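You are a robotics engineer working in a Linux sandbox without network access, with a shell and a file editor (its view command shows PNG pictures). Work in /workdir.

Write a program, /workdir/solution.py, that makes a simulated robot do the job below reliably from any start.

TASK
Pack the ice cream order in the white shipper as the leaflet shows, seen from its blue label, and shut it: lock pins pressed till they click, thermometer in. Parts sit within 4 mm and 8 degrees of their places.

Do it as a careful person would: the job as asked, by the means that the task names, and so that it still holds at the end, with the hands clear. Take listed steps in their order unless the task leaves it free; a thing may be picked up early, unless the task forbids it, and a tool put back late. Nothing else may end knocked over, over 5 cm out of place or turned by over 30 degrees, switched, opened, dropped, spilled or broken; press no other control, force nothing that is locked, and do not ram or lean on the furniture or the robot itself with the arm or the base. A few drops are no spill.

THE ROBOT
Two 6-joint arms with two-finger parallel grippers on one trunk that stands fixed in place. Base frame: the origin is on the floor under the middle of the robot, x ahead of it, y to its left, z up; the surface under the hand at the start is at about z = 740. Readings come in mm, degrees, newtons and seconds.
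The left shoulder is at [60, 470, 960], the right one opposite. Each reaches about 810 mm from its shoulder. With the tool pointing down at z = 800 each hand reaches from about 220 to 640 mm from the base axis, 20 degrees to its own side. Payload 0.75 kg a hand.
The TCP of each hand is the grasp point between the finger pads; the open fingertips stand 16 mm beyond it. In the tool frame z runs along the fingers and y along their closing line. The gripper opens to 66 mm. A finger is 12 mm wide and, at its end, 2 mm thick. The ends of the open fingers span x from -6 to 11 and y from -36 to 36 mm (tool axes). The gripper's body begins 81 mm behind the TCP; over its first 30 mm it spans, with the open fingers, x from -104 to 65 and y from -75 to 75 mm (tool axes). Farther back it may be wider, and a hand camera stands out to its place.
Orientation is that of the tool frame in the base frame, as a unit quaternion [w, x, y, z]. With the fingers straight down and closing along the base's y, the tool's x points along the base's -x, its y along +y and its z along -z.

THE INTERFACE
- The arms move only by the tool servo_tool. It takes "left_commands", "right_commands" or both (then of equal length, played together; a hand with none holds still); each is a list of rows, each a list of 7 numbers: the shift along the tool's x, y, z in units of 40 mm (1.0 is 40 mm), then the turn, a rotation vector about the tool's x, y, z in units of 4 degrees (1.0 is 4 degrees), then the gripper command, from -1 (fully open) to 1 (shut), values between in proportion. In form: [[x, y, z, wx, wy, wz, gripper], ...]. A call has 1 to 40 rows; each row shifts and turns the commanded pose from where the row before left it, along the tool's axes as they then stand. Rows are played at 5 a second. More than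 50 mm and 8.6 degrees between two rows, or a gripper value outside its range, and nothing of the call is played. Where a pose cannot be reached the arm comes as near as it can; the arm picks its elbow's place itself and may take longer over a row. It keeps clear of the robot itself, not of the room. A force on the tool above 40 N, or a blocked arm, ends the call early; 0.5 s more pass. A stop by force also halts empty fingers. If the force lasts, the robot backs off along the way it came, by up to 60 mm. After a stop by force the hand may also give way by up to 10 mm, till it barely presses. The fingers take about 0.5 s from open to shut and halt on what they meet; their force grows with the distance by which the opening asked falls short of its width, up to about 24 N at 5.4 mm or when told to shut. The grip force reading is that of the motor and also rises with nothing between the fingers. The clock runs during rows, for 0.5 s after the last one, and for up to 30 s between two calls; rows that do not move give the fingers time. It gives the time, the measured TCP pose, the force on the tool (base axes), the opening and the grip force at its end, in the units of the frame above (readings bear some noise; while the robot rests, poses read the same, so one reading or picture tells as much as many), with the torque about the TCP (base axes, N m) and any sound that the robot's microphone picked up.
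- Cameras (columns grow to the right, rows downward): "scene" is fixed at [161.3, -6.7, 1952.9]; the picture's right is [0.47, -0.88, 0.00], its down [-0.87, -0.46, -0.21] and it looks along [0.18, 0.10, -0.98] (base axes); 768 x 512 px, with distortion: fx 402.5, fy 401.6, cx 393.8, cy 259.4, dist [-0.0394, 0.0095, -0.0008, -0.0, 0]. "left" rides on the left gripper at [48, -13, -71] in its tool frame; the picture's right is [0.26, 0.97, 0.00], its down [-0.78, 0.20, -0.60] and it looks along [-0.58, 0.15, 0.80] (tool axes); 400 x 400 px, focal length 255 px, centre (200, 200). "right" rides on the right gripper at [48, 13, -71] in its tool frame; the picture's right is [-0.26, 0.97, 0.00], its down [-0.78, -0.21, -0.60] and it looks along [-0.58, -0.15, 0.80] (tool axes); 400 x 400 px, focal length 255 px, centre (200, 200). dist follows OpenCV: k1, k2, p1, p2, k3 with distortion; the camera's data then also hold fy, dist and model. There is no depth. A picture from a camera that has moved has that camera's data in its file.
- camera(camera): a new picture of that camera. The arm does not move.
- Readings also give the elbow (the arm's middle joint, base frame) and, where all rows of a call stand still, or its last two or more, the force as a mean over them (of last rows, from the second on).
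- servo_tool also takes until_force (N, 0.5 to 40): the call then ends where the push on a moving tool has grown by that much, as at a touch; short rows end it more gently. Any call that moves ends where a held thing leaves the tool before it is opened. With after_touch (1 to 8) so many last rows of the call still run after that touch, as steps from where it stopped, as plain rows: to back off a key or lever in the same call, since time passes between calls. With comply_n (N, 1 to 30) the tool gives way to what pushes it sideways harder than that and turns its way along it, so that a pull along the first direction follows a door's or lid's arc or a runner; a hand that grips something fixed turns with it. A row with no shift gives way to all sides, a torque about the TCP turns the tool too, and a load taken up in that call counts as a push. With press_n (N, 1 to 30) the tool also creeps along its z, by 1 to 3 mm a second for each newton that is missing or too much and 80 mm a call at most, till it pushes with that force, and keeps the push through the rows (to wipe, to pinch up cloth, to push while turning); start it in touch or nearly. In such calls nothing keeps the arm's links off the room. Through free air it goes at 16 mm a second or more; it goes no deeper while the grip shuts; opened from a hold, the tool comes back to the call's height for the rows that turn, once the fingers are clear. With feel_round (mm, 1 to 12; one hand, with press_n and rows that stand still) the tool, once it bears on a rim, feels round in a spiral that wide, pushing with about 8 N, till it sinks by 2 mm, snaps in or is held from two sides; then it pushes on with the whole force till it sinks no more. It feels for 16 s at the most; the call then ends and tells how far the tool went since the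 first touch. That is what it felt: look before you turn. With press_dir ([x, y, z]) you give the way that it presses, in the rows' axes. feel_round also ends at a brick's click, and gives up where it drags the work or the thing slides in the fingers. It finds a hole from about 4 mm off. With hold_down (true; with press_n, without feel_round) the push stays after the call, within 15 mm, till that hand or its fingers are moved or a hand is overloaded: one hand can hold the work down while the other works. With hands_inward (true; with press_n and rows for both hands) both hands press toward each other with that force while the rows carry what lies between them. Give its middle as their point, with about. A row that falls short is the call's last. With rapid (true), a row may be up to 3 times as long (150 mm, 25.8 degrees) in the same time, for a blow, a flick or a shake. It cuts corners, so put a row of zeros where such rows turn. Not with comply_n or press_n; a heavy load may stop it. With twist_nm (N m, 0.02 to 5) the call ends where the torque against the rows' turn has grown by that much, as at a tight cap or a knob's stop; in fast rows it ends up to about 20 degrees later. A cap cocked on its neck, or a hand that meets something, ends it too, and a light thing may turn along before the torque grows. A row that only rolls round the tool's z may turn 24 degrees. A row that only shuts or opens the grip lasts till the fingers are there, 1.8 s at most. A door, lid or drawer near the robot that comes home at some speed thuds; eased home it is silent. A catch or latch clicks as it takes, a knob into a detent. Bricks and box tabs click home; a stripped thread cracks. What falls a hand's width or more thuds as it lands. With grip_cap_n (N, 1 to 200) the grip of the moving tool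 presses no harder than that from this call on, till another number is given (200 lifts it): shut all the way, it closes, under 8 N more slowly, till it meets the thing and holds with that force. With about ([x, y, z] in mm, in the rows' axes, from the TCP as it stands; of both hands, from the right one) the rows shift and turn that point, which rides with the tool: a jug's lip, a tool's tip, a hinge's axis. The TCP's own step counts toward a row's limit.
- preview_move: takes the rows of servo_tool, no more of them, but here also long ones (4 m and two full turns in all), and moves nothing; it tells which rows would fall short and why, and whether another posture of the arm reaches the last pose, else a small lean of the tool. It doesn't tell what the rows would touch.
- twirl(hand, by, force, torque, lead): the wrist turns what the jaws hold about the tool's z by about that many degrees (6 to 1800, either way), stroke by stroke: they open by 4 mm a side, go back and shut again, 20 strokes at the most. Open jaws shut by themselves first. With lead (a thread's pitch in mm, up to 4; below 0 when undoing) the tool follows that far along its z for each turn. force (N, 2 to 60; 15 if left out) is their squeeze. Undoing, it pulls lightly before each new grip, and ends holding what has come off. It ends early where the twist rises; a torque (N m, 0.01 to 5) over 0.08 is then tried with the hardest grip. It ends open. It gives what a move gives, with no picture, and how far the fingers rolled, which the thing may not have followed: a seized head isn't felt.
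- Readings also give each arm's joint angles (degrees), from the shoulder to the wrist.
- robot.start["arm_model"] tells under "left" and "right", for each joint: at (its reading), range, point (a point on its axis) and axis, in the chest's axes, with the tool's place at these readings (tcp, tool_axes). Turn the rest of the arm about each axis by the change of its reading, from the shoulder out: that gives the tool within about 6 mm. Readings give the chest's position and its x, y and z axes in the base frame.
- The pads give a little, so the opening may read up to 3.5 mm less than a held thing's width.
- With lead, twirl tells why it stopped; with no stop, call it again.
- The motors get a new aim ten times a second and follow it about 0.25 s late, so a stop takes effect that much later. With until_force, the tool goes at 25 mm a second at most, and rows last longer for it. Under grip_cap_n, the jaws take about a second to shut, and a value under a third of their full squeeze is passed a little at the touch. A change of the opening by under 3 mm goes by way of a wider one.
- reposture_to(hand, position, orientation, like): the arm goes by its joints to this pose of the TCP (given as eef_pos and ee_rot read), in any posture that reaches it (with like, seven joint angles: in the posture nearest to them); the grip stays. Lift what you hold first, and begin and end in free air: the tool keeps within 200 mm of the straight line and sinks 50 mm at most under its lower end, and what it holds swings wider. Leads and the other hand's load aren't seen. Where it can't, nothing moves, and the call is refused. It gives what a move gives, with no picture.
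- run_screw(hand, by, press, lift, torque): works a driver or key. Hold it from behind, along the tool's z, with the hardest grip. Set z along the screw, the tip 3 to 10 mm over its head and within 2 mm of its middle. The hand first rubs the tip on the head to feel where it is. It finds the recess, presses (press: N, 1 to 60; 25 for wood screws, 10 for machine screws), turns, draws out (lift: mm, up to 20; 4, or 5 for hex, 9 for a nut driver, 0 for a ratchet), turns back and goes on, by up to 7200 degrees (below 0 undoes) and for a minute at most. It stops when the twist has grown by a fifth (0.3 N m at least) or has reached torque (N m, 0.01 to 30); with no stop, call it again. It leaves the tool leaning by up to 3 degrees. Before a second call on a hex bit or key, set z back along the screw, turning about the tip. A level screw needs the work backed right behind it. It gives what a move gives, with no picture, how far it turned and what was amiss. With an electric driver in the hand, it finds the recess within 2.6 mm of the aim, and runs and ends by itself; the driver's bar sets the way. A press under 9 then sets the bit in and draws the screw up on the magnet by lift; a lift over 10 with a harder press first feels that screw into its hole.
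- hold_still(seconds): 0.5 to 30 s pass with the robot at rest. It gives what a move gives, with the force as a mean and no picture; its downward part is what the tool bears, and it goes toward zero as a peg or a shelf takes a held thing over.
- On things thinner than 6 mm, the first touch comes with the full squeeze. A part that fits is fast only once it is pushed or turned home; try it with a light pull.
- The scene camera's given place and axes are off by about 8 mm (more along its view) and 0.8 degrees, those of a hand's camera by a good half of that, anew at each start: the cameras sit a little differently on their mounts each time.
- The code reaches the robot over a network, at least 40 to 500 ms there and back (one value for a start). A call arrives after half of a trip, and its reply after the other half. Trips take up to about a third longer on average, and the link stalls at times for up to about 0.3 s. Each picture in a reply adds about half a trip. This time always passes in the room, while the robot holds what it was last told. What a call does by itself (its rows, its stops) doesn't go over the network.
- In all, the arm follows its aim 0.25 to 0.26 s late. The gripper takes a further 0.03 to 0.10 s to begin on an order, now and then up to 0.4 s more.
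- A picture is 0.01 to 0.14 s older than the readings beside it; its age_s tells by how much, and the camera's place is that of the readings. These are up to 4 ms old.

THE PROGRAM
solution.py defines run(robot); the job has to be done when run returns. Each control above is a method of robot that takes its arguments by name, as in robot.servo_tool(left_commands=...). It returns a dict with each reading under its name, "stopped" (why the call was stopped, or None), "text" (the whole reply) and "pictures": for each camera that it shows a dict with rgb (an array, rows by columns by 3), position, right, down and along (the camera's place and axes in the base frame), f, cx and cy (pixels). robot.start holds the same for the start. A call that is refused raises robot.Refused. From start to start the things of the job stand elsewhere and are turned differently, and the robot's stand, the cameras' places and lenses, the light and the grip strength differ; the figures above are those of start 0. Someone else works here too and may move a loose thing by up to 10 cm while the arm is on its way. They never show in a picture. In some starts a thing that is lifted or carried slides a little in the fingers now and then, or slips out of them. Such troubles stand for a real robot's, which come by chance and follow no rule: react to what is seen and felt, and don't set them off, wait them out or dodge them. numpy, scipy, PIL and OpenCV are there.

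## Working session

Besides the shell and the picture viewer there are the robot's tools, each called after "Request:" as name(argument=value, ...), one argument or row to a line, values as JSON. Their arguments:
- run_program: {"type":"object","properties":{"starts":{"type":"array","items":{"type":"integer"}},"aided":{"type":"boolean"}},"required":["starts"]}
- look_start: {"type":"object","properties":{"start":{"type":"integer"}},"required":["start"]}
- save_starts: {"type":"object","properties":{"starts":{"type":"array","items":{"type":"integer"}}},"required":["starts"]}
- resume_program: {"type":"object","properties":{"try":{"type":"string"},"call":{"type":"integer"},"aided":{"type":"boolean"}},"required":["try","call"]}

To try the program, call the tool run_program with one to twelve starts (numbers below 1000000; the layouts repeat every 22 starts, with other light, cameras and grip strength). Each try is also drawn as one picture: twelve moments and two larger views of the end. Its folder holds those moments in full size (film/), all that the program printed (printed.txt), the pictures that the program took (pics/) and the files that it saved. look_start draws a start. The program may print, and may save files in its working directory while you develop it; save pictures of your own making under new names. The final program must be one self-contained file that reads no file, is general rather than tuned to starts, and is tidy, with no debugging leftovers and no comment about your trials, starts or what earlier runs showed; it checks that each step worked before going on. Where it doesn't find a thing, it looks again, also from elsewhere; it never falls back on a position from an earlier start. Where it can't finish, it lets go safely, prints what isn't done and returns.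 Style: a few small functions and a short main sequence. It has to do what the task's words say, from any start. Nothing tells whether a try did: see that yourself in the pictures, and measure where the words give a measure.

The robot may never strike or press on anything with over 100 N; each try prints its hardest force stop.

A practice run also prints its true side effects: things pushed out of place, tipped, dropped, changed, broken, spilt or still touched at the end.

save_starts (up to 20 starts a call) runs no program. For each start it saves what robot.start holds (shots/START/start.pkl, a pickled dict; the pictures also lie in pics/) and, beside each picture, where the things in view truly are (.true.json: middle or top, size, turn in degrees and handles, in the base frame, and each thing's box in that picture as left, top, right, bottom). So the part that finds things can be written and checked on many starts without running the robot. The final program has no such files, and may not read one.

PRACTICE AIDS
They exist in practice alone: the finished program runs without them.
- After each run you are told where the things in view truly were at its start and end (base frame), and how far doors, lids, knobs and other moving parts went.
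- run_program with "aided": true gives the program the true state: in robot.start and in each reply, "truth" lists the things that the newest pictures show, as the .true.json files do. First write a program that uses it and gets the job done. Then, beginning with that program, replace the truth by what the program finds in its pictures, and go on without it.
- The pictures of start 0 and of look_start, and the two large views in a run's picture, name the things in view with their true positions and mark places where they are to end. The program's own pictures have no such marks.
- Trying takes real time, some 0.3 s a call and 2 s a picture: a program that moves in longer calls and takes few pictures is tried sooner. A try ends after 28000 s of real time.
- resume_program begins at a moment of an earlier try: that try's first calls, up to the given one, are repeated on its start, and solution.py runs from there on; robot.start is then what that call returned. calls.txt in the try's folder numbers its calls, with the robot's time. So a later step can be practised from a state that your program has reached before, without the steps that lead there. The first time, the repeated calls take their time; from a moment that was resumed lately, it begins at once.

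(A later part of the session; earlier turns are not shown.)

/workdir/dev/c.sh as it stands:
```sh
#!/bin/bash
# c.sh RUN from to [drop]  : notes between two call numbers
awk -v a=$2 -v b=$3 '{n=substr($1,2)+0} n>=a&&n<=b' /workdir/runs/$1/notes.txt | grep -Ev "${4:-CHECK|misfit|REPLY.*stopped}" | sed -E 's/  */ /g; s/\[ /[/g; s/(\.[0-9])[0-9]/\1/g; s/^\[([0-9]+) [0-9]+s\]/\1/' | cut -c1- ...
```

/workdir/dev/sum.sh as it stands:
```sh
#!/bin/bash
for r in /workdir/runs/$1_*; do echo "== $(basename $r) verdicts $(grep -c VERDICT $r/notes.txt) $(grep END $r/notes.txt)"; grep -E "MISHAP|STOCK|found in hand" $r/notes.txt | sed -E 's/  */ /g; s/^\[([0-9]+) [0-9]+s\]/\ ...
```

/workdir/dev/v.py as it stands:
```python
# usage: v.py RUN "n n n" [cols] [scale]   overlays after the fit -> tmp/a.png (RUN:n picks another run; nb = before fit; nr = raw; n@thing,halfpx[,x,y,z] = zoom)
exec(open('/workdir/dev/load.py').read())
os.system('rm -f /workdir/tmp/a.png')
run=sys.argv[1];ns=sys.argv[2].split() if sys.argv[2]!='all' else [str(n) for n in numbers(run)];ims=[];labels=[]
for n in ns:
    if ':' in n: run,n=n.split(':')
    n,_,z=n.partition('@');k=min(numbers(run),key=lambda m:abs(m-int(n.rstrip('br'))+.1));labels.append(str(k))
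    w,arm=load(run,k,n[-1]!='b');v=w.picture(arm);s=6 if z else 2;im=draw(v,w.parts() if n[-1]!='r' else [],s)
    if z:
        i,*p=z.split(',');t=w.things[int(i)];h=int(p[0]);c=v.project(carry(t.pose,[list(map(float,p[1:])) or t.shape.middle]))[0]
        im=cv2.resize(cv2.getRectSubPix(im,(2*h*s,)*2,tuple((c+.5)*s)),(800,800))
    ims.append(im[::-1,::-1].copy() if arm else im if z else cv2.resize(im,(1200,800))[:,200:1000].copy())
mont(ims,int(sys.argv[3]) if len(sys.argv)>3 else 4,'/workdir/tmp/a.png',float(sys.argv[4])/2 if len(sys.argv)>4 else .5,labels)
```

Request:
run_program(
  starts=[100,103,105,106,107,108,113,114,121],
  aided=true,
)

```text
start 100: the program ran to its end; ended at 2223 s after 960 calls; force stops 0; side effects: none; picture: runs/033_start100/film.png
truly, at the start (base frame, mm): insulated shipper middle [590.0, 318.0, 788.0], turned -93.0 degrees; shipper lid middle [522.0, 734.0, 768.0], turned -4.0 degrees; slim ice brick middle [599.0, 60.0, 789.0], turned 0.0 degrees; slim ice brick middle [599.0, 10.0, 789.0], turned 0.0 degrees; slim ice brick middle [599.0, -40.0, 789.0], turned 0.0 degrees; slim ice brick middle [599.0, -90.0, 789.0], turned 0.0 degrees; strawberry ice cream cup middle [391.0, -15.0, 774.0], turned -90.0 degrees; strawberry ice cream cup middle [469.0, -90.0, 774.0], turned -115.0 degrees; chocolate ice cream cup middle [391.0, -90.0, 774.0], turned -65.0 degrees; chocolate ice cream cup middle [564.0, -222.0, 766.0], turned -59.0 degrees; pistachio ice cream cup middle [391.0, 60.0, 774.0], turned -40.0 degrees; pistachio ice cream cup middle [469.0, -15.0, 774.0], turned -65.0 degrees; long card divider middle [406.0, 340.0, 768.0], turned -90.0 degrees; short card divider middle [364.0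, 418.0, 768.0], turned -90.0 degrees; short card divider middle [364.0, 262.0, 768.0], turned -90.0 degrees; dial thermometer middle [497.0, 587.0, 769.0], turned -122.0 degrees
truly, at the end (base frame, mm): insulated shipper middle [567.0, 389.0, 788.0], turned -84.0 degrees; shipper lid middle [566.0, 390.0, 853.0], turned -84.0 degrees; dial thermometer middle [566.0, 390.0, 865.0], turned 107.0 degrees; lock pin middle [549.0, 557.0, 833.0], turned -179.0 degrees; lock pin middle [585.0, 221.0, 833.0], turned 66.0 degrees; teal t-shirt middle [511.0, -419.0, 784.0], its own corners (two of the hem, then the upper outer ends) [[523.0, -488.0, 741.0], [519.0, -278.0, 749.0], [573.0, -365.0, 741.0], [562.0, -404.0, 741.0]], the middle of its top edge [584.0, -349.0, 741.0], 14% lying open; narrow tray middle [384.0, 322.0, 767.0], turned -90.0 degrees
Mishap: the chocolate cup has swung in the fingers.
Mishap: the chocolate cup has swung in the fingers.
Mishap: the ice brick has moved.
Mishap: the lock pin has moved.
The order is packed and shut.

start 103: the program ran to its end; ended at 2140 s after 1029 calls; force stops 0; side effects: none; picture: runs/033_start103/film.png
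truly, at the start (base frame, mm): insulated shipper middle [697.0, 211.0, 788.0], turned 2.0 degrees; shipper lid middle [529.0, 620.0, 768.0], turned -3.0 degrees; slim ice brick middle [599.0, -40.0, 789.0], turned 0.0 degrees; slim ice brick middle [599.0, -90.0, 789.0], turned 0.0 degrees; slim ice brick middle [599.0, -140.0, 789.0], turned 0.0 degrees; slim ice brick middle [599.0, -190.0, 789.0], turned 0.0 degrees; strawberry ice cream cup middle [391.0, -115.0, 774.0], turned -90.0 degrees; strawberry ice cream cup middle [424.0, -307.0, 766.0], turned 120.0 degrees; chocolate ice cream cup middle [588.0, -269.0, 766.0], turned 139.0 degrees; chocolate ice cream cup middle [469.0, -40.0, 774.0], turned -90.0 degrees; pistachio ice cream cup middle [391.0, -40.0, 774.0], turned -40.0 degrees; pistachio ice cream cup middle [469.0, -115.0, 774.0], turned -65.0 degrees; long card divider middle [406.0, 240.0, 768.0], turned -90.0 degrees; short card divider middle [364.0, 318.0, 768.0], turned -90.0 degrees; short card divider middle [364.0, 162.0, 768.0], turned -90.0 degrees; dial thermometer middle [409.0, 413.0, 759.0], turned -168.0 degrees
truly, at the end (base frame, mm): insulated shipper middle [573.0, 307.0, 788.0], turned -80.0 degrees; shipper lid middle [573.0, 306.0, 853.0], turned -80.0 degrees; dial thermometer middle [573.0, 308.0, 865.0], turned 78.0 degrees; lock pin middle [543.0, 473.0, 834.0], turned -126.0 degrees; lock pin middle [602.0, 140.0, 833.0], turned 37.0 degrees; teal t-shirt middle [511.0, -519.0, 784.0], its own corners (two of the hem, then the upper outer ends) [[523.0, -588.0, 741.0], [519.0, -378.0, 749.0], [573.0, -465.0, 741.0], [562.0, -504.0, 741.0]], the middle of its top edge [584.0, -449.0, 741.0], 14% lying open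; narrow tray middle [384.0, 220.0, 767.0], turned -90.0 degrees
Mishap: the ice brick is not in the hand.
The order is packed and shut.

start 105: the program ran to its end; ended at 1778 s after 869 calls; force stops 0; side effects: none; picture: runs/033_start105/film.png
truly, at the start (base frame, mm): insulated shipper middle [531.0, 264.0, 788.0], turned -87.0 degrees; shipper lid middle [474.0, 662.0, 768.0], turned -90.0 degrees; slim ice brick middle [549.0, 10.0, 789.0], turned 0.0 degrees; slim ice brick middle [549.0, -40.0, 789.0], turned 0.0 degrees; slim ice brick middle [549.0, -90.0, 789.0], turned 0.0 degrees; slim ice brick middle [549.0, -140.0, 789.0], turned 0.0 degrees; strawberry ice cream cup middle [341.0, -65.0, 774.0], turned -90.0 degrees; strawberry ice cream cup middle [419.0, -140.0, 774.0], turned -115.0 degrees; chocolate ice cream cup middle [320.0, -263.0, 766.0], turned -136.0 degrees; chocolate ice cream cup middle [419.0, 10.0, 774.0], turned -90.0 degrees; pistachio ice cream cup middle [341.0, 10.0, 774.0], turned -40.0 degrees; pistachio ice cream cup middle [548.0, -277.0, 766.0], turned 72.0 degrees; long card divider middle [356.0, 290.0, 768.0], turned -90.0 degrees; short card divider middle [314.0, 368.0, 768.0], turned -90.0 degrees; short card divider middle [314.0, 212.0, 768.0], turned -90.0 degrees; dial thermometer middle [299.0, 508.0, 769.0], turned -172.0 degrees
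truly, at the end (base frame, mm): insulated shipper middle [536.0, 265.0, 788.0], turned -88.0 degrees; shipper lid middle [535.0, 264.0, 853.0], turned 92.0 degrees; dial thermometer middle [536.0, 264.0, 865.0], turned -74.0 degrees; lock pin middle [542.0, 96.0, 833.0], turned 173.0 degrees; lock pin middle [529.0, 434.0, 833.0], turned -138.0 degrees; teal t-shirt middle [461.0, -469.0, 784.0], its own corners (two of the hem, then the upper outer ends) [[473.0, -538.0, 741.0], [469.0, -328.0, 749.0], [522.0, -415.0, 741.0], [512.0, -454.0, 741.0]], the middle of its top edge [534.0, -399.0, 741.0], 14% lying open; narrow tray middle [334.0, 270.0, 767.0], turned -90.0 degrees
The order is packed and shut.

start 106: the program ran to its end; ended at 1919 s after 922 calls; force stops 0; side effects: none; picture: runs/033_start106/film.png
truly, at the start (base frame, mm): insulated shipper middle [607.0, 238.0, 788.0], turned -95.0 degrees; shipper lid middle [540.0, 587.0, 768.0], turned 179.0 degrees; slim ice brick middle [599.0, -40.0, 789.0], turned 0.0 degrees; slim ice brick middle [599.0, -90.0, 789.0], turned 0.0 degrees; slim ice brick middle [599.0, -140.0, 789.0], turned 0.0 degrees; slim ice brick middle [599.0, -190.0, 789.0], turned 0.0 degrees; strawberry ice cream cup middle [391.0, -115.0, 774.0], turned -90.0 degrees; strawberry ice cream cup middle [413.0, -202.0, 774.0], turned -82.0 degrees; chocolate ice cream cup middle [613.0, -303.0, 766.0], turned 161.0 degrees; chocolate ice cream cup middle [469.0, -40.0, 774.0], turned -90.0 degrees; pistachio ice cream cup middle [391.0, -40.0, 774.0], turned -40.0 degrees; pistachio ice cream cup middle [320.0, -240.0, 766.0], turned 13.0 degrees; long card divider middle [406.0, 240.0,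 768.0], turned -90.0 degrees; short card divider middle [364.0, 318.0, 768.0], turned -90.0 degrees; short card divider middle [364.0, 162.0, 768.0], turned -90.0 degrees; dial thermometer middle [409.0, 372.0, 778.0], turned -90.0 degrees
truly, at the end (base frame, mm): insulated shipper middle [570.0, 274.0, 788.0], turned -84.0 degrees; shipper lid middle [570.0, 274.0, 853.0], turned 96.0 degrees; dial thermometer middle [569.0, 275.0, 865.0], turned -128.0 degrees; lock pin middle [588.0, 106.0, 833.0], turned 50.0 degrees; lock pin middle [552.0, 442.0, 833.0], turned -80.0 degrees; teal t-shirt middle [511.0, -519.0, 784.0], its own corners (two of the hem, then the upper outer ends) [[523.0, -588.0, 741.0], [519.0, -378.0, 749.0], [572.0, -465.0, 741.0], [562.0, -504.0, 741.0]], the middle of its top edge [584.0, -449.0, 741.0], 14% lying open; narrow tray middle [387.0, 220.0, 767.0], turned -90.0 degrees; frozen goods tray middle [516.0, -115.0, 751.0], turned -90.0 degrees
The order is packed and shut.

start 107: the program ran to its end; ended at 1833 s after 924 calls; force stops 0; side effects: none; picture: runs/033_start107/film.png
truly, at the start (base frame, mm): insulated shipper middle [585.0, 208.0, 788.0], turned -92.0 degrees; shipper lid middle [512.0, 571.0, 768.0], turned -179.0 degrees; slim ice brick middle [599.0, -40.0, 789.0], turned 0.0 degrees; slim ice brick middle [599.0, -90.0, 789.0], turned 0.0 degrees; slim ice brick middle [599.0, -140.0, 789.0], turned 0.0 degrees; slim ice brick middle [599.0, -190.0, 789.0], turned 0.0 degrees; strawberry ice cream cup middle [381.0, -133.0, 774.0], turned 42.0 degrees; strawberry ice cream cup middle [469.0, -190.0, 774.0], turned -115.0 degrees; chocolate ice cream cup middle [346.0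, -276.0, 766.0], turned 120.0 degrees; chocolate ice cream cup middle [469.0, -40.0, 774.0], turned -90.0 degrees; pistachio ice cream cup middle [391.0, -40.0, 774.0], turned -40.0 degrees; pistachio ice cream cup middle [465.0, -331.0, 766.0], turned 140.0 degrees; long card divider middle [406.0, 240.0, 768.0], turned -90.0 degrees; short card divider middle [364.0, 318.0, 768.0], turned -90.0 degrees; short card divider middle [364.0, 162.0, 768.0], turned -90.0 degrees; dial thermometer middle [327.0, 361.0, 768.0], turned 93.0 degrees
truly, at the end (base frame, mm): insulated shipper middle [576.0, 201.0, 788.0], turned -85.0 degrees; shipper lid middle [575.0, 202.0, 853.0], turned 95.0 degrees; dial thermometer middle [328.0, 360.0, 768.0], turned 93.0 degrees; lock pin middle [589.0, 33.0, 843.0], turned 35.0 degrees; lock pin middle [562.0, 370.0, 834.0], turned 91.0 degrees; teal t-shirt middle [511.0, -519.0, 784.0], its own corners (two of the hem, then the upper outer ends) [[523.0, -588.0, 741.0], [519.0, -378.0, 749.0], [573.0, -465.0, 741.0], [562.0, -504.0, 741.0]], the middle of its top edge [584.0, -449.0, 741.0], 14% lying open; narrow tray middle [385.0, 220.0, 767.0], turned -90.0 degrees
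Mishap: the lock pin cannot be grasped as it lies.
Mishap: the lock pin cannot be grasped as it lies.
Mishap: the lock pin cannot be grasped as it lies.
Mishap: the lock pin cannot be grasped as it lies.
Mishap: the lock pin cannot be grasped as it lies.
Mishap: the lock pin cannot be grasped as it lies.
Mishap: the lock pin cannot be grasped as it lies.
Mishap: the lock pin cannot be grasped as it lies.
Not done: lock pin, thermometer.

start 108: the program ran to its end; ended at 2711 s after 1101 calls; force stops 0; side effects: fo probe on the floor; picture: runs/033_start108/film.png
truly, at the start (base frame, mm): insulated shipper middle [679.0, 175.0, 788.0], turned -9.0 degrees; shipper lid middle [527.0, 635.0, 768.0], turned 161.0 degrees; slim ice brick middle [599.0, -40.0, 789.0], turned 0.0 degrees; slim ice brick middle [599.0, -90.0, 789.0], turned 0.0 degrees; slim ice brick middle [599.0, -140.0, 789.0], turned 0.0 degrees; slim ice brick middle [599.0, -190.0, 789.0], turned 0.0 degrees; strawberry ice cream cup middle [515.0, -303.0, 766.0], turned 171.0 degrees; strawberry ice cream cup middle [396.0, -337.0, 766.0], turned -97.0 degrees; chocolate ice cream cup middle [317.0, -225.0, 766.0], turned -48.0 degrees; chocolate ice cream cup middle [469.0, -40.0, 774.0], turned -90.0 degrees; pistachio ice cream cup middle [601.0, -317.0, 766.0], turned -111.0 degrees; pistachio ice cream cup middle [389.0, -94.0, 774.0], turned -48.0 degrees; long card divider middle [406.0, 240.0, 768.0], turned -90.0 degrees; short card divider middle [364.0, 318.0, 768.0], turned -90.0 degrees; short card divider middle [364.0, 162.0, 768.0], turned -90.0 degrees; dial thermometer middle [313.0, 299.0, 759.0], turned -170.0 degrees
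truly, at the end (base frame, mm): insulated shipper middle [553.0, 307.0, 788.0], turned -85.0 degrees; shipper lid middle [528.0, 637.0, 768.0], turned 160.0 degrees; slim ice brick middle [599.0, -40.0, 789.0], turned 0.0 degrees; slim ice brick middle [599.0, -90.0, 789.0], turned 0.0 degrees; slim ice brick middle [599.0, -140.0, 789.0], turned 0.0 degrees; slim ice brick middle [599.0, -190.0, 789.0], turned 0.0 degrees; strawberry ice cream cup middle [515.0, -303.0, 766.0], turned 171.0 degrees; strawberry ice cream cup middle [396.0, -337.0, 766.0], turned -97.0 degrees; chocolate ice cream cup middle [317.0, -225.0, 766.0], turned -48.0 degrees; chocolate ice cream cup middle [469.0, -40.0, 774.0], turned -90.0 degrees; pistachio ice cream cup middle [601.0, -317.0, 766.0], turned -111.0 degrees; pistachio ice cream cup middle [389.0, -94.0, 774.0], turned -48.0 degrees; long card divider middle [488.0, 494.0, 756.0], turned -11.0 degrees; short card divider middle [551.0, 339.0, 782.0], turned 5.0 degrees; short card divider middle [532.0, 282.0, 760.0], turned -88.0 degrees; dial thermometer middle [116.0, 382.0, 29.0], turned 172.0 degrees
Mishap: something is in the left hand's way.
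Mishap: the lock pin has swung in the fingers.
Mishap: the lock pin is not in the hand.
Mishap: the short divider has swung in the fingers.
Mishap: the short divider has swung in the fingers.
Mishap: the short divider is not in the hand.
Mishap: the short divider does not go in.
Mishap: the short divider has swung in the fingers.
Mishap: the short divider is not in the hand.
Mishap: the shipper has moved.
Mishap: the short divider has swung in the fingers.
Mishap: something is in the left hand's way.
Mishap: the short divider is not in the hand.
Mishap: the thermometer is not to be found.
Mishap: the thermometer is not to be found.
Mishap: the short divider cannot be grasped as it lies.
Mishap: the short divider cannot be grasped as it lies.
Mishap: the short divider cannot be grasped as it lies.
Not done: lid, short divider, ice brick, ice brick, ice brick, ice brick, strawberry cup, strawberry cup, chocolate cup, chocolate cup, pistachio cup, pistachio cup, lock pin, lock pin, thermometer.

start 113: the program ran to its end; ended at 1087 s after 439 calls; force stops 1, the hardest at 44 N; side effects: none; picture: runs/033_start113/film.png
truly, at the start (base frame, mm): insulated shipper middle [636.0, 161.0, 788.0], turned -1.0 degrees; shipper lid middle [469.0, 544.0, 768.0], turned 9.0 degrees; slim ice brick middle [549.0, -90.0, 789.0], turned 0.0 degrees; slim ice brick middle [549.0, -140.0, 789.0], turned 0.0 degrees; slim ice brick middle [549.0, -190.0, 789.0], turned 0.0 degrees; slim ice brick middle [549.0, -240.0, 789.0], turned 0.0 degrees; strawberry ice cream cup middle [341.0, -165.0, 774.0], turned -90.0 degrees; strawberry ice cream cup middle [419.0, -240.0, 774.0], turned -115.0 degrees; chocolate ice cream cup middle [501.0, -333.0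, 766.0], turned 81.0 degrees; chocolate ice cream cup middle [458.0, -14.0, 766.0], turned -5.0 degrees; pistachio ice cream cup middle [341.0, -90.0, 774.0], turned -40.0 degrees; pistachio ice cream cup middle [419.0, -165.0, 774.0], turned -65.0 degrees; long card divider middle [356.0, 190.0, 768.0], turned -90.0 degrees; short card divider middle [314.0, 268.0, 768.0], turned -90.0 degrees; short card divider middle [314.0, 112.0, 768.0], turned -90.0 degrees; dial thermometer middle [359.0, 322.0, 778.0], turned -90.0 degrees
truly, at the end (base frame, mm): insulated shipper middle [507.0, 234.0, 788.0], turned -89.0 degrees; shipper lid middle [469.0, 544.0, 768.0], turned 9.0 degrees; slim ice brick middle [549.0, -90.0, 789.0], turned 0.0 degrees; slim ice brick middle [549.0, -140.0, 789.0], turned 0.0 degrees; slim ice brick middle [549.0, -190.0, 789.0], turned 0.0 degrees; slim ice brick middle [549.0, -240.0, 789.0], turned 0.0 degrees; strawberry ice cream cup middle [341.0, -165.0, 774.0], turned -90.0 degrees; strawberry ice cream cup middle [419.0, -240.0, 774.0], turned -115.0 degrees; chocolate ice cream cup middle [501.0, -333.0, 766.0], turned 81.0 degrees; chocolate ice cream cup middle [458.0, -14.0, 766.0], turned -5.0 degrees; pistachio ice cream cup middle [341.0, -90.0, 774.0], turned -40.0 degrees; pistachio ice cream cup middle [419.0, -165.0, 774.0], turned -65.0 degrees; long card divider middle [308.0, 417.0, 742.0], turned 120.0 degrees; short card divider middle [321.0, 235.0, 768.0], turned -90.0 degrees; short card divider middle [509.0, 200.0, 778.0], turned 1.0 degrees; dial thermometer middle [366.0, 288.0, 778.0], turned -103.0 degrees
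Mishap: the short divider has swung in the fingers.
Mishap: the short divider has swung in the fingers.
Mishap: the left arm did not get there (stopped in row 10 (left hand): the force on the tool passed its limit at 44 N (the readings are from after the stop); the commanded pose is now the measured one).
Mishap: the short divider cannot be grasped as it lies.
Mishap: the short divider cannot be grasped as it lies.
Mishap: the short divider cannot be grasped as it lies.
Mishap: the short divider cannot be grasped as it lies.
Mishap: the short divider cannot be grasped as it lies.
Mishap: the short divider cannot be grasped as it lies.
Mishap: the short divider cannot be grasped as it lies.
Mishap: the short divider cannot be grasped as it lies.
Not done: lid, short divider, ice brick, ice brick, ice brick, ice brick, strawberry cup, strawberry cup, chocolate cup, chocolate cup, pistachio cup, pistachio cup, lock pin, lock pin, thermometer.

start 114: the program ran to its end; ended at 2299 s after 1171 calls; force stops 4, the hardest at 51 N; side effects: none; picture: runs/033_start114/film.png
truly, at the start (base frame, mm): insulated shipper middle [700.0, 170.0, 788.0], turned 172.0 degrees; shipper lid middle [506.0, 587.0, 768.0], turned 0.0 degrees; slim ice brick middle [599.0, -40.0, 789.0], turned 0.0 degrees; slim ice brick middle [599.0, -90.0, 789.0], turned 0.0 degrees; slim ice brick middle [599.0, -140.0, 789.0], turned 0.0 degrees; slim ice brick middle [599.0, -190.0, 789.0], turned 0.0 degrees; strawberry ice cream cup middle [391.0, -115.0, 774.0], turned -90.0 degrees; strawberry ice cream cup middle [625.0, -317.0, 766.0], turned 143.0 degrees; chocolate ice cream cup middle [490.0, -321.0, 766.0], turned -71.0 degrees; chocolate ice cream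 cup middle [355.0, -295.0, 766.0], turned 24.0 degrees; pistachio ice cream cup middle [391.0, -40.0, 774.0], turned -40.0 degrees; pistachio ice cream cup middle [472.0, -170.0, 774.0], turned -118.0 degrees; long card divider middle [406.0, 240.0, 768.0], turned -90.0 degrees; short card divider middle [364.0, 318.0, 768.0], turned -90.0 degrees; short card divider middle [364.0, 162.0, 768.0], turned -90.0 degrees; dial thermometer middle [551.0, 331.0, 769.0], turned -19.0 degrees
truly, at the end (base frame, mm): insulated shipper middle [570.0, 279.0, 788.0], turned 97.0 degrees; shipper lid middle [571.0, 279.0, 853.0], turned -83.0 degrees; dial thermometer middle [571.0, 280.0, 865.0], turned 128.0 degrees; lock pin middle [548.0, 447.0, 834.0], turned 101.0 degrees; lock pin middle [592.0, 112.0, 833.0], turned -38.0 degrees; teal t-shirt middle [511.0, -519.0, 784.0], its own corners (two of the hem, then the upper outer ends) [[523.0, -588.0, 741.0], [519.0, -378.0, 749.0], [573.0, -465.0, 741.0], [562.0, -504.0, 741.0]], the middle of its top edge [584.0, -449.0, 741.0], 14% lying open; narrow tray middle [383.0, 220.0, 767.0], turned -90.0 degrees; frozen goods tray middle [516.0, -115.0, 751.0], turned -90.0 degrees
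Mishap: the chocolate cup has moved.
Mishap: the chocolate cup has swung in the fingers.
Mishap: the left arm did not get there (stopped in row 4 (left hand): the force on the tool passed its limit at 45 N (the readings are from after the stop); the commanded pose is now the measured one).
Mishap: the left arm did not get there (stopped in row 4 (left hand): the force on the tool passed its limit at 45 N (the readings are from after the stop); the commanded pose is now the measured one).
Mishap: the left arm did not get there (stopped in row 3 (left hand): the force on the tool passed its limit at 51 N (the readings are from after the stop); the commanded pose is now the measured one).
Mishap: the left arm did not get there (stopped in row 4 (left hand): the force on the tool passed its limit at 42 N (the readings are from after the stop); the commanded pose is now the measured one).
The order is packed and shut.

start 121: the program ran to its end; ended at 2296 s after 1046 calls; force stops 0; side effects: none; picture: runs/033_start121/film.png
truly, at the start (base frame, mm): insulated shipper middle [600.0, 204.0, 788.0], turned -90.0 degrees; shipper lid middle [539.0, 587.0, 768.0], turned 8.0 degrees; slim ice brick middle [599.0, -40.0, 789.0], turned 0.0 degrees; slim ice brick middle [599.0, -90.0, 789.0], turned 0.0 degrees; slim ice brick middle [599.0, -140.0, 789.0], turned 0.0 degrees; slim ice brick middle [599.0, -190.0, 789.0], turned 0.0 degrees; strawberry ice cream cup middle [391.0, -115.0, 774.0], turned -90.0 degrees; strawberry ice cream cup middle [613.0, -301.0, 766.0], turned -53.0 degrees; chocolate ice cream cup middle [351.0, -306.0, 766.0], turned 154.0 degrees; chocolate ice cream cup middle [469.0, -40.0, 774.0], turned -90.0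 degrees; pistachio ice cream cup middle [391.0, -40.0, 774.0], turned -40.0 degrees; pistachio ice cream cup middle [523.0, -322.0, 766.0], turned -171.0 degrees; long card divider middle [406.0, 240.0, 768.0], turned -90.0 degrees; short card divider middle [364.0, 318.0, 768.0], turned -90.0 degrees; short card divider middle [364.0, 162.0, 768.0], turned -90.0 degrees; dial thermometer middle [423.0, 392.0, 760.0], turned -161.0 degrees
truly, at the end (base frame, mm): insulated shipper middle [571.0, 276.0, 788.0], turned -83.0 degrees; shipper lid middle [571.0, 275.0, 853.0], turned -84.0 degrees; dial thermometer middle [571.0, 274.0, 865.0], turned 164.0 degrees; lock pin middle [552.0, 444.0, 834.0], turned 116.0 degrees; lock pin middle [590.0, 108.0, 834.0], turned -88.0 degrees; teal t-shirt middle [511.0, -519.0, 784.0], its own corners (two of the hem, then the upper outer ends) [[523.0, -588.0, 741.0], [519.0, -378.0, 749.0], [572.0, -465.0, 741.0], [562.0, -504.0, 741.0]], the middle of its top edge [584.0, -449.0, 741.0], 13% lying open; narrow tray middle [385.0, 216.0, 767.0], turned -89.0 degrees
Mishap: the strawberry cup has moved.
The order is packed and shut.
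```

```bash
cd /workdir; dev/sum.sh 033 8; n=$(grep -m1 "VERDICT long" runs/033_start113/notes.txt | sed -E 's/^\[([0-9]+).*/\1/'); dev/c.sh 033_start113 $((n-26)) $((n+75)) | cut -c1-140 | head -90
```

```text
== 033_start100 verdicts 17 [960 2223s] END real 1808 cpu 188
410 found in hand 60 [-21.12 -0.11 11.88 -0.17 51.95 0.13]
411 MISHAP the chocolate cup has swung in the fingers
415 found in hand -60 [ 0.46 -0.6 -0.36 -1.67 -0.88 0.14]
415 MISHAP the chocolate cup has swung in the fingers
530 MISHAP the ice brick has moved
531 STOCK ice brick False 1
800 MISHAP the lock pin has moved
805 STOCK lock pin False 0
== 033_start103 verdicts 17 [1029 2140s] END real 1876 cpu 301
197 STOCK short divider True 3
671 MISHAP the ice brick is not in the hand
676 STOCK ice brick False 0
== 033_start105 verdicts 17 [869 1777s] END real 1467 cpu 134
== 033_start106 verdicts 17 [922 1919s] END real 1646 cpu 136
== 033_start107 verdicts 15 [924 1833s] END real 1586 cpu 138
915 MISHAP the lock pin cannot be grasped as it lies
916 MISHAP the lock pin cannot be grasped as it lies
917 MISHAP the lock pin cannot be grasped as it lies
918 MISHAP the lock pin cannot be grasped as it lies
919 MISHAP the lock pin cannot be grasped as it lies
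920 MISHAP the lock pin cannot be grasped as it lies
921 MISHAP the lock pin cannot be grasped as it lies
922 MISHAP the lock pin cannot be grasped as it lies
== 033_start108 verdicts 2 [1101 2711s] END real 2363 cpu 535
73 found in hand 0 [ 0.04 0.01 -1.09 -0.19 1.39 0.01]
76 MISHAP something is in the left hand's way
82 found in hand 0 [-2.87 -0.01 -3.17 -0.28 17.83 0.05]
83 MISHAP the lock pin has swung in the fingers
110 MISHAP the lock pin is not in the hand
115 STOCK lock pin False 0
258 found in hand -40 [ 9.24 0.14 -0. -0.1 -39.02 -0.09]
263 MISHAP the short divider has swung in the fingers
== 033_start113 verdicts 2 [439 1087s] END real 1155 cpu 195
64 STOCK thermometer False 0
184 found in hand 0 [-6.11 0.04 -1.19 -0.38 -5.8 0.35]
214 STOCK lock pin True 17
240 found in hand 0 [-1.74 -0.03 0.17 -0.52 14.76 -0.34]
241 MISHAP the short divider has swung in the fingers
247 found in hand 0 [-4.37 0.07 0.81 -0.01 30.36 -0.44]
248 MISHAP the short divider has swung in the fingers
249 STOCK strawberry cup True 2
== 033_start114 verdicts 17 [1171 2299s] END real 1892 cpu 195
505 MISHAP the chocolate cup has moved
506 STOCK chocolate cup False 2
634 MISHAP the chocolate cup has swung in the fingers
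1061 MISHAP the left arm  4 (left hand): the force on the tool passed its limit at 45 N (the readings are from
1076 MISHAP the left arm  4 (left hand): the force on the tool passed its limit at 45 N (the readings are from
1091 MISHAP the left arm  3 (left hand): the force on the tool passed its limit at 51 N (the readings are from
1106 MISHAP the left arm  4 (left hand): the force on the tool passed its limit at 42 N (the readings are from
== 033_start121 verdicts 17 [1046 2295s] END real 1996 cpu 183
62 STOCK thermometer False 0
405 MISHAP the strawberry cup has moved
406 STOCK strawberry cup False 2
188 look R sh0:90 li1:93 dira2:65 shdi6:89 lodi4:87
189 look L sh0:92 brtr3:78 lodi4:64
191 look R sh0:91 li1:94 dira2:69 shdi6:82 lodi4:90
192 look L sh0:85 brtr3:92 lodi4:70
194 over [-0.3 0.2 0.4 0.0 -0. -0.0] in hand [-6.1 0.0 -1.2 -0.2 -5.8 -0.0] [29. 39. 74. -5. 70. -57.]
195 lower [0.3 -0.6 3.6 0.0 0.0 0.0] [0. 0. 0.]
196 lower [-0.9 0.1 -0.9 0.1 -0.1 0.2] [-0.3 -0.1 -0.1]
197 lower [0.7 -0.9 1.3 -0.0 0.0 0.0] [0. 0. 0.]
198 lower [1.8 -0.7 0.5 0.1 -0.0 -0.0] [0. 0. 0.]
199 lower [1.1 -0.6 4.7 -0.0 -0.1 -0.1] [0. 0. 0.]
200 lower [1.3 0.3 0.9 0.1 -0.0 0.2 ] [-0.3 -0.5 -0.0]
201 look R sh0:91 li1:91 dira2:65 shdi6:88 lodi4:83
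202 look L sh0:65 lodi4:51!
202 entered [-0.5 0.4 19.1 0.1 -0.6 0.1]
203 lower [-0.5 -0.8 15.9 -0.1 0.0 -0.0] [0. 0. 0.]
204 lower [0.2 0.4 11.1 -0.0 0.0 -0.1] [-0.4 0.2 -0.4]
205 lower [0.2 -0.2 5.1 -0.1 0.0 -0.0] [-0.2 0.1 -1.0]
206 lower [-0.2 -1.5 2.2 -0.4 0.2 -0.1] [-0.3 0.0 -1.0]
207 lower [-0.3 -1.5 2.1 -0.4 0.2 -0.1] [-1.0 0.1 -2.1]
212 look R sh0:93 li1:91 lodi4:75 dira2:61 shdi6:83
213 look L sh0:93 brtr3:89 lodi4:84 picu15:81 chcu14:57 icbr7:96 stcu12:82 stcu11:80
213 VERDICT long divider [41.3 -151.7 -10. ] tilt 0
214 look S dira2:66 sh0:87 brtr3:67 li1:92 icbr10:92 icbr9:91 shdi6:91 chcu13:69 icbr8:92 icbr7:92 th19:62 shdi5:84 lopi18:0! picu16:65
214 STOCK lock pin True 17
216 look L dira2:62 shdi6:89 lopi18:95 sh0:40! shdi5:47!
218 look L dira2:65 lopi18:97
218 plan short divider left 2.9 start 2.9 2
222 look L dira2:63 sh0:78 li1:93 shdi6:76
224 look L dira2:48! shdi6:95 li1:74 sh0:63
231 at grasp [-0.1 1.2 0.4 -0.1 -0.1 0.2] [42. 27. 110. 0. 44. 132.]
233 gripped 3.0
234 stop seat 0.0 0
237 look R sh0:87 li1:92 lodi4:78 dira2:62 shdi6:77
238 look L sh0:75 lodi4:77 shdi6:77
240 look R sh0:87 li1:91 lodi4:84 dira2:51! shdi6:48!
240 found in hand 0 [-1.7 -0.0 0.1 -0.5 14.7 -0.3]
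241 look L sh0:69 lodi4:76 shdi6:73
241 MISHAP the short divider has swung in the fingers
242 look S dira2:70 brtr3:68 sh0:82 li1:95 icbr10:89 icbr9:91 icbr8:89 icbr7:93 chcu13:67 stcu11:26! th19:68 lopi18:1! picu15:100
242 stop seat 2.0 0
244 look R sh0:93 li1:91 lodi4:86 dira2:49! shdi6:80
245 look L lodi4:68 sh0:78 shdi6:75
247 look R sh0:92 li1:91 lodi4:86 dira2:46! shdi6:50!
247 found in hand 0 [-4.3 0.0 0.8 -0.0 30.3 -0.4]
248 look L lodi4:69 sh0:69 shdi6:69
```

```bash
cd /workdir; dev/c.sh 033_start113 0 187 "lower|dragged|look S" | cut -c1-170 | tail -52; python dev/v.py 033_start113 "172 174 184 213 222 224 237 240" 4 1
```

```text
5 furniture lid True [473.8 542.8 740. 0. 0. 8.1]
5 furniture shipper True [634.5 153.4 740. 0. 0. 177.9 ]
5 furniture divider rack True [333.4 167.9 740. 0. -0. 89.7]
5 furniture brick tray True [458.9 -170.0 740. -0. -0. -0.7]
7 fingers True [0.2 0.7 -4.0 -0.2 -0.2 -0.0]
8 look L sh0:89 brtr3:76 icbr7:95
10 look L li1:99 sh0:63 dira2:96
12 look L sh0:94 brtr3:79 dira2:37! icbr7:91 icbr8:100 icbr9:93 shdi5:0! icbr10:93 lodi4:57
14 look L dira2:64 li1:98 lodi4:89 shdi6:31! sh0:100 shdi5:0!
16 look L dira2:59 brtr3:64 lodi4:85 shdi6:96 shdi5:0!
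19 look L sh0:87 dira2:57 brtr3:71 lodi4:98 icbr7:93 shdi6:86 icbr8:87 shdi5:64 icbr9:72
19 offset [1.1 0.1 -0.4 -1.2 1.6 1.9] [0.4 0.1 0.2 0.0 0.1 0.1] [0.7 0.4 -3.9 -0.3 -0.4 -0.0]
22 fingers True [-5.1 -0.8 -3.6 -0.0 -0.6 -0.2]
23 look R sh0:92 dira2:67 brtr3:86 li1:94 icbr8:93 icbr7:98 lodi4:84 shdi5:0! shdi6:48! icbr9:94
25 look R brtr3:84 icbr7:99 icbr8:98 icbr10:99 icbr9:98 sh0:82
27 look R brtr3:77 sh0:89 dira2:62 icbr10:96 icbr9:97 shdi5:54! lodi4:86 icbr8:95 icbr7:96 shdi6:82
29 look R brtr3:88 dira2:61 icbr7:98 icbr8:98 icbr9:92 shdi5:33!
31 look R brtr3:57 icbr10:74 icbr9:63
33 look R brtr3:86 dira2:72 icbr10:97 lodi4:74 shdi5:0! sh0:74 icbr9:100 shdi6:0! li1:0! icbr8:94 icbr7:67
33 offset [-0.9 -0.1 0.0 2.8 0.7 -1.2] [0.1 0.1 0.2 0.0 0.1 0.1] [-4.8 -0.9 -3.7 -0.1 -0.7 -0.2]
33 candidates strawberry cup (0.4, array([416., -238., 774.]), 0) (0.3, array([336., -163., 774.]), 0) (0.2, array([498., -332., 766.]), 0) [0, 14, 16, 19]
35 look R brtr3:73 dira2:59 stcu11:95 icbr10:93 icbr9:97 icbr8:96 icbr7:90 lodi4:50! shdi5:0!
35 candidates strawberry cup (0.3, array([337., -163., 774.]), 0) (0.2, array([497., -331., 766.]), 0) (0.2, array([454., -14., 766.]), 0) [0, 14, 16, 19]
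37 look R dira2:61 brtr3:41! stcu12:91 lodi4:50! shdi5:0!
37 candidates chocolate cup (0.4, array([498., -330., 766.]), 0) (0.4, array([453., -15., 766.]), 0) (0.2, array([416., -163., 774.]), 0) [0, 14, 16, 19]
39 look R brtr3:78 dira2:61 chcu13:95 sh0:92 icbr10:95 stcu11:97 li1:86 stcu12:97 lodi4:62 icbr9:98 icbr8:100 icbr7:100 shdi5:46! shdi6:81
39 candidates chocolate cup (0.4, array([453., -14., 766.]), 0) (0.2, array([416., -163., 774.]), 0) (0.2, array([338., -89., 774.]), 0) [0, 14, 16, 19]
41 look R dira2:68 chcu14:77 sh0:70 lodi4:30! brtr3:86 li1:81 shdi5:54! shdi6:61 icbr7:100
41 candidates pistachio cup (0.5, array([415., -164., 774.]), 0) (0.5, array([335., -88., 774.]), 0) (0.1, array([806., 709., 766.]), 0) [0, 14, 16, 19]
43 look R sh0:88 brtr3:66 dira2:60 li1:93 icbr9:71 stcu12:86 picu15:89 icbr8:79 icbr7:85 chcu14:46! icbr10:61 shdi5:24! stcu11:94 lodi4:72 shdi6:74
43 candidates pistachio cup (0.5, array([336., -91., 774.]), 0) (0.1, array([806., 709., 766.]), 0) (0.1, array([468., 163., 766.]), 0) [0, 14, 16, 19]
45 look R sh0:79 dira2:68 brtr3:58 picu15:95 picu16:95 stcu12:92 chcu14:54! li1:99 shdi5:0! icbr8:100 icbr9:92
45 candidates lock pin (0.4, array([301., -322., 764.]), 0) (0.2, array([268., 251., 764.]), 0) (0.1, array([432., -455., 764.]), 0) [0, 14, 16, 19]
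47 look R brtr3:97 chcu13:96 icbr10:92 lopi17:92 stcu11:97 icbr9:82
49 look R brtr3:97 lopi17:93
49 candidates lock pin (0.2, array([266., 249., 764.]), 0) (0.2, array([241., 240., 750.]), 90) (0.1, array([255., 243., 764.]), 180) [0, 14, 16, 19]
51 look L dira2:58 li1:83 lodi4:63 sh0:83 lopi18:91 shdi6:81
53 look L dira2:63 lodi4:81 lopi18:94 shdi6:62
53 candidates thermometer (0.2, array([462., -455., 769.]), 180) (0.2, array([350., 319., 805.]), 180) (0.2, array([437., -432., 759.]), 90) [0, 14, 16, 19]
55 look R th19:60
55 candidates thermometer (0.2, array([402., -499., 759.]), 90) (0.2, array([437., -494., 759.]), 90) (0.1, array([411., -476., 759.]), 90) [55]
57 look L dira2:44! th19:70 li1:88 lodi4:75 shdi6:79 lopi18:89
59 look L li1:96 sh0:75 shdi6:81 th19:55! dira2:79
59 candidates thermometer (0.2, array([260., 227., 759.]), 90) (0.1, array([487., 299., 844.]), 90) (0.1, array([342., 330., 805.]), 180) [57, 59]
61 look R th19:61 lopi17:100
```

View /workdir/tmp/a.png

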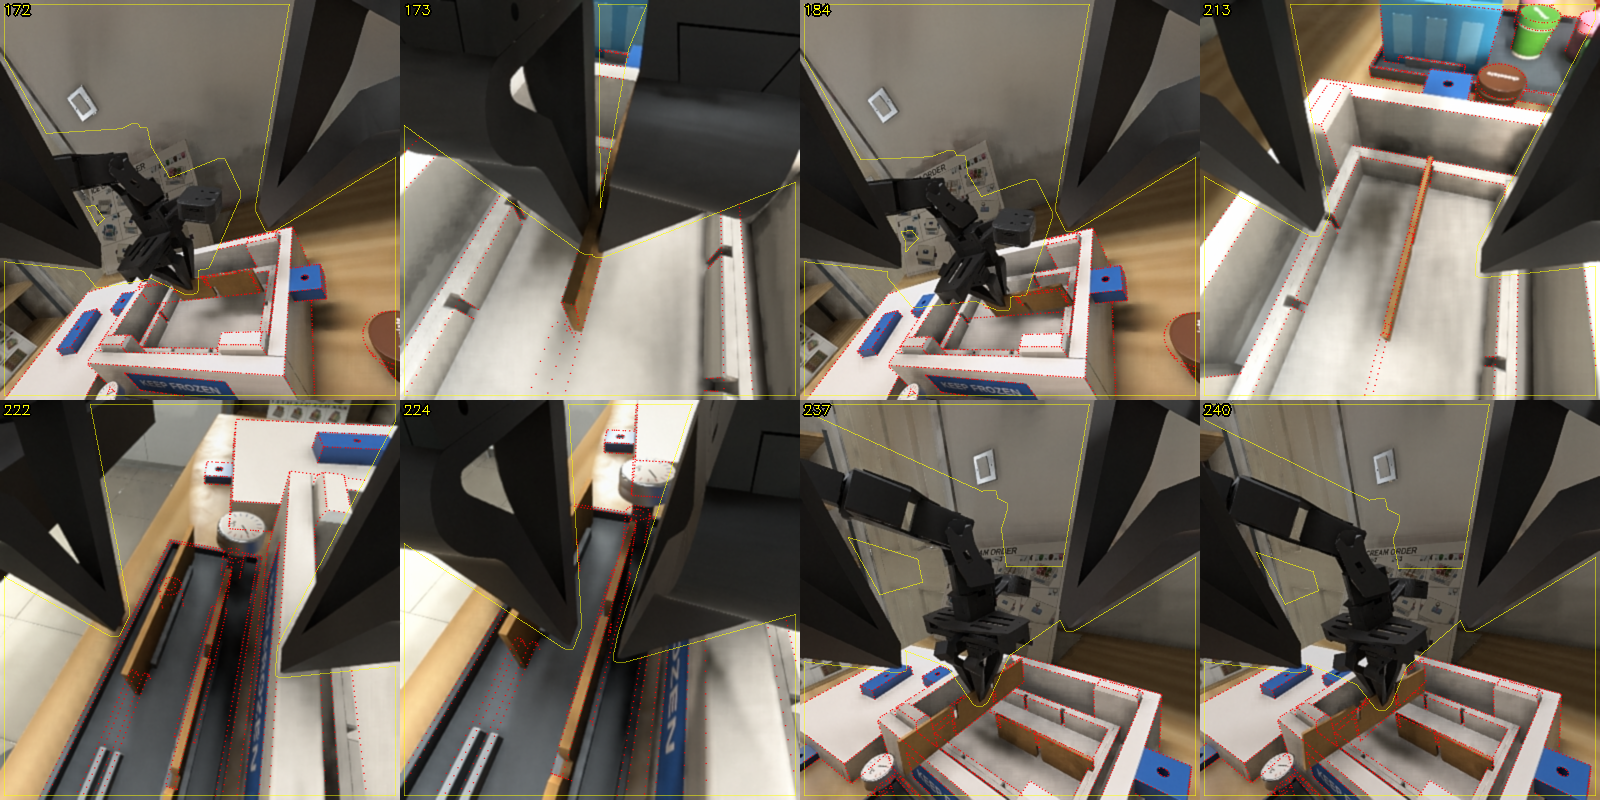

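```bash
cd /workdir; dev/c.sh 033_start108 0 125 "dragged|candidates" | cut -c1-150 | awk 'NR<=4 || NR>28' | head -60; python dev/v.py 033_start108 "5 62 64 72 73 75 77 82" 4 1
```

```text
5 furniture lid True [517.4 639.1 740. -0. -0. 160.1]
5 furniture shipper True [666.7 166.9 740. -0. -0. -9.1]
5 furniture divider rack True [373.2 214.8 740. 0. 0. 89.3]
5 furniture brick tray True [498.8 -122.0 740. -0. -0. -0.3]
50 look L dira2:57 sh0:88 lodi4:82 brtr3:78 shdi5:66 icbr7:92 shdi6:61 lopi18:99 icbr10:83 icbr8:99 icbr9:92 chcu14:58 stcu11:64 picu15:69
52 look L dira2:90 lodi4:82 lopi18:87 shdi5:69
54 look L dira2:74 th19:94 shdi6:94 lodi4:73 lopi18:95 chcu13:56 lopi17:69 brtr3:57
56 look L dira2:80 th19:92 lopi18:97 lodi4:83
58 look R sh0:87 icbr7:100 dira2:39! icbr8:72 li1:86
58 label 0.8
59 look S sh0:89 li1:99 brtr3:69 dira2:72 icbr7:77 icbr8:87 icbr9:80 chcu13:69 stcu12:64 icbr10:79 chcu14:42! shdi6:84 picu16:76 stcu11:70 th19:92 shd
59 CHECKPOINT lock pin
59 misfit lock pin 98.5 0.3
59 plan lock pin left 1.3 start 0.5 2
61 look L dira2:54! sh0:81 lodi4:85 brtr3:85 shdi5:53! icbr7:87 shdi6:83 icbr10:54! icbr8:98 icbr9:96 chcu14:66 lopi18:97 stcu11:63 th19:81 picu15:71 
63 look L dira2:63 lodi4:84 shdi5:62 brtr3:81 icbr7:96 sh0:80 lopi18:96 icbr8:98 icbr9:97 shdi6:73 icbr10:76 chcu14:55! th19:84
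64 at grasp [-0.5 0.4 0.1 -0.0 0.0 0.1] [40. 18. 125. 3. 26. -13.]
66 gripped 18.3
67 stop [411.1 371.4 749. 0. -0. 90.2] 0.2 0
70 look R dira2:65 li1:97 sh0:85 shdi6:82 lodi4:92 lopi18:15!
71 look L dira2:69 sh0:79 shdi6:51! lodi4:79 lopi18:86
```

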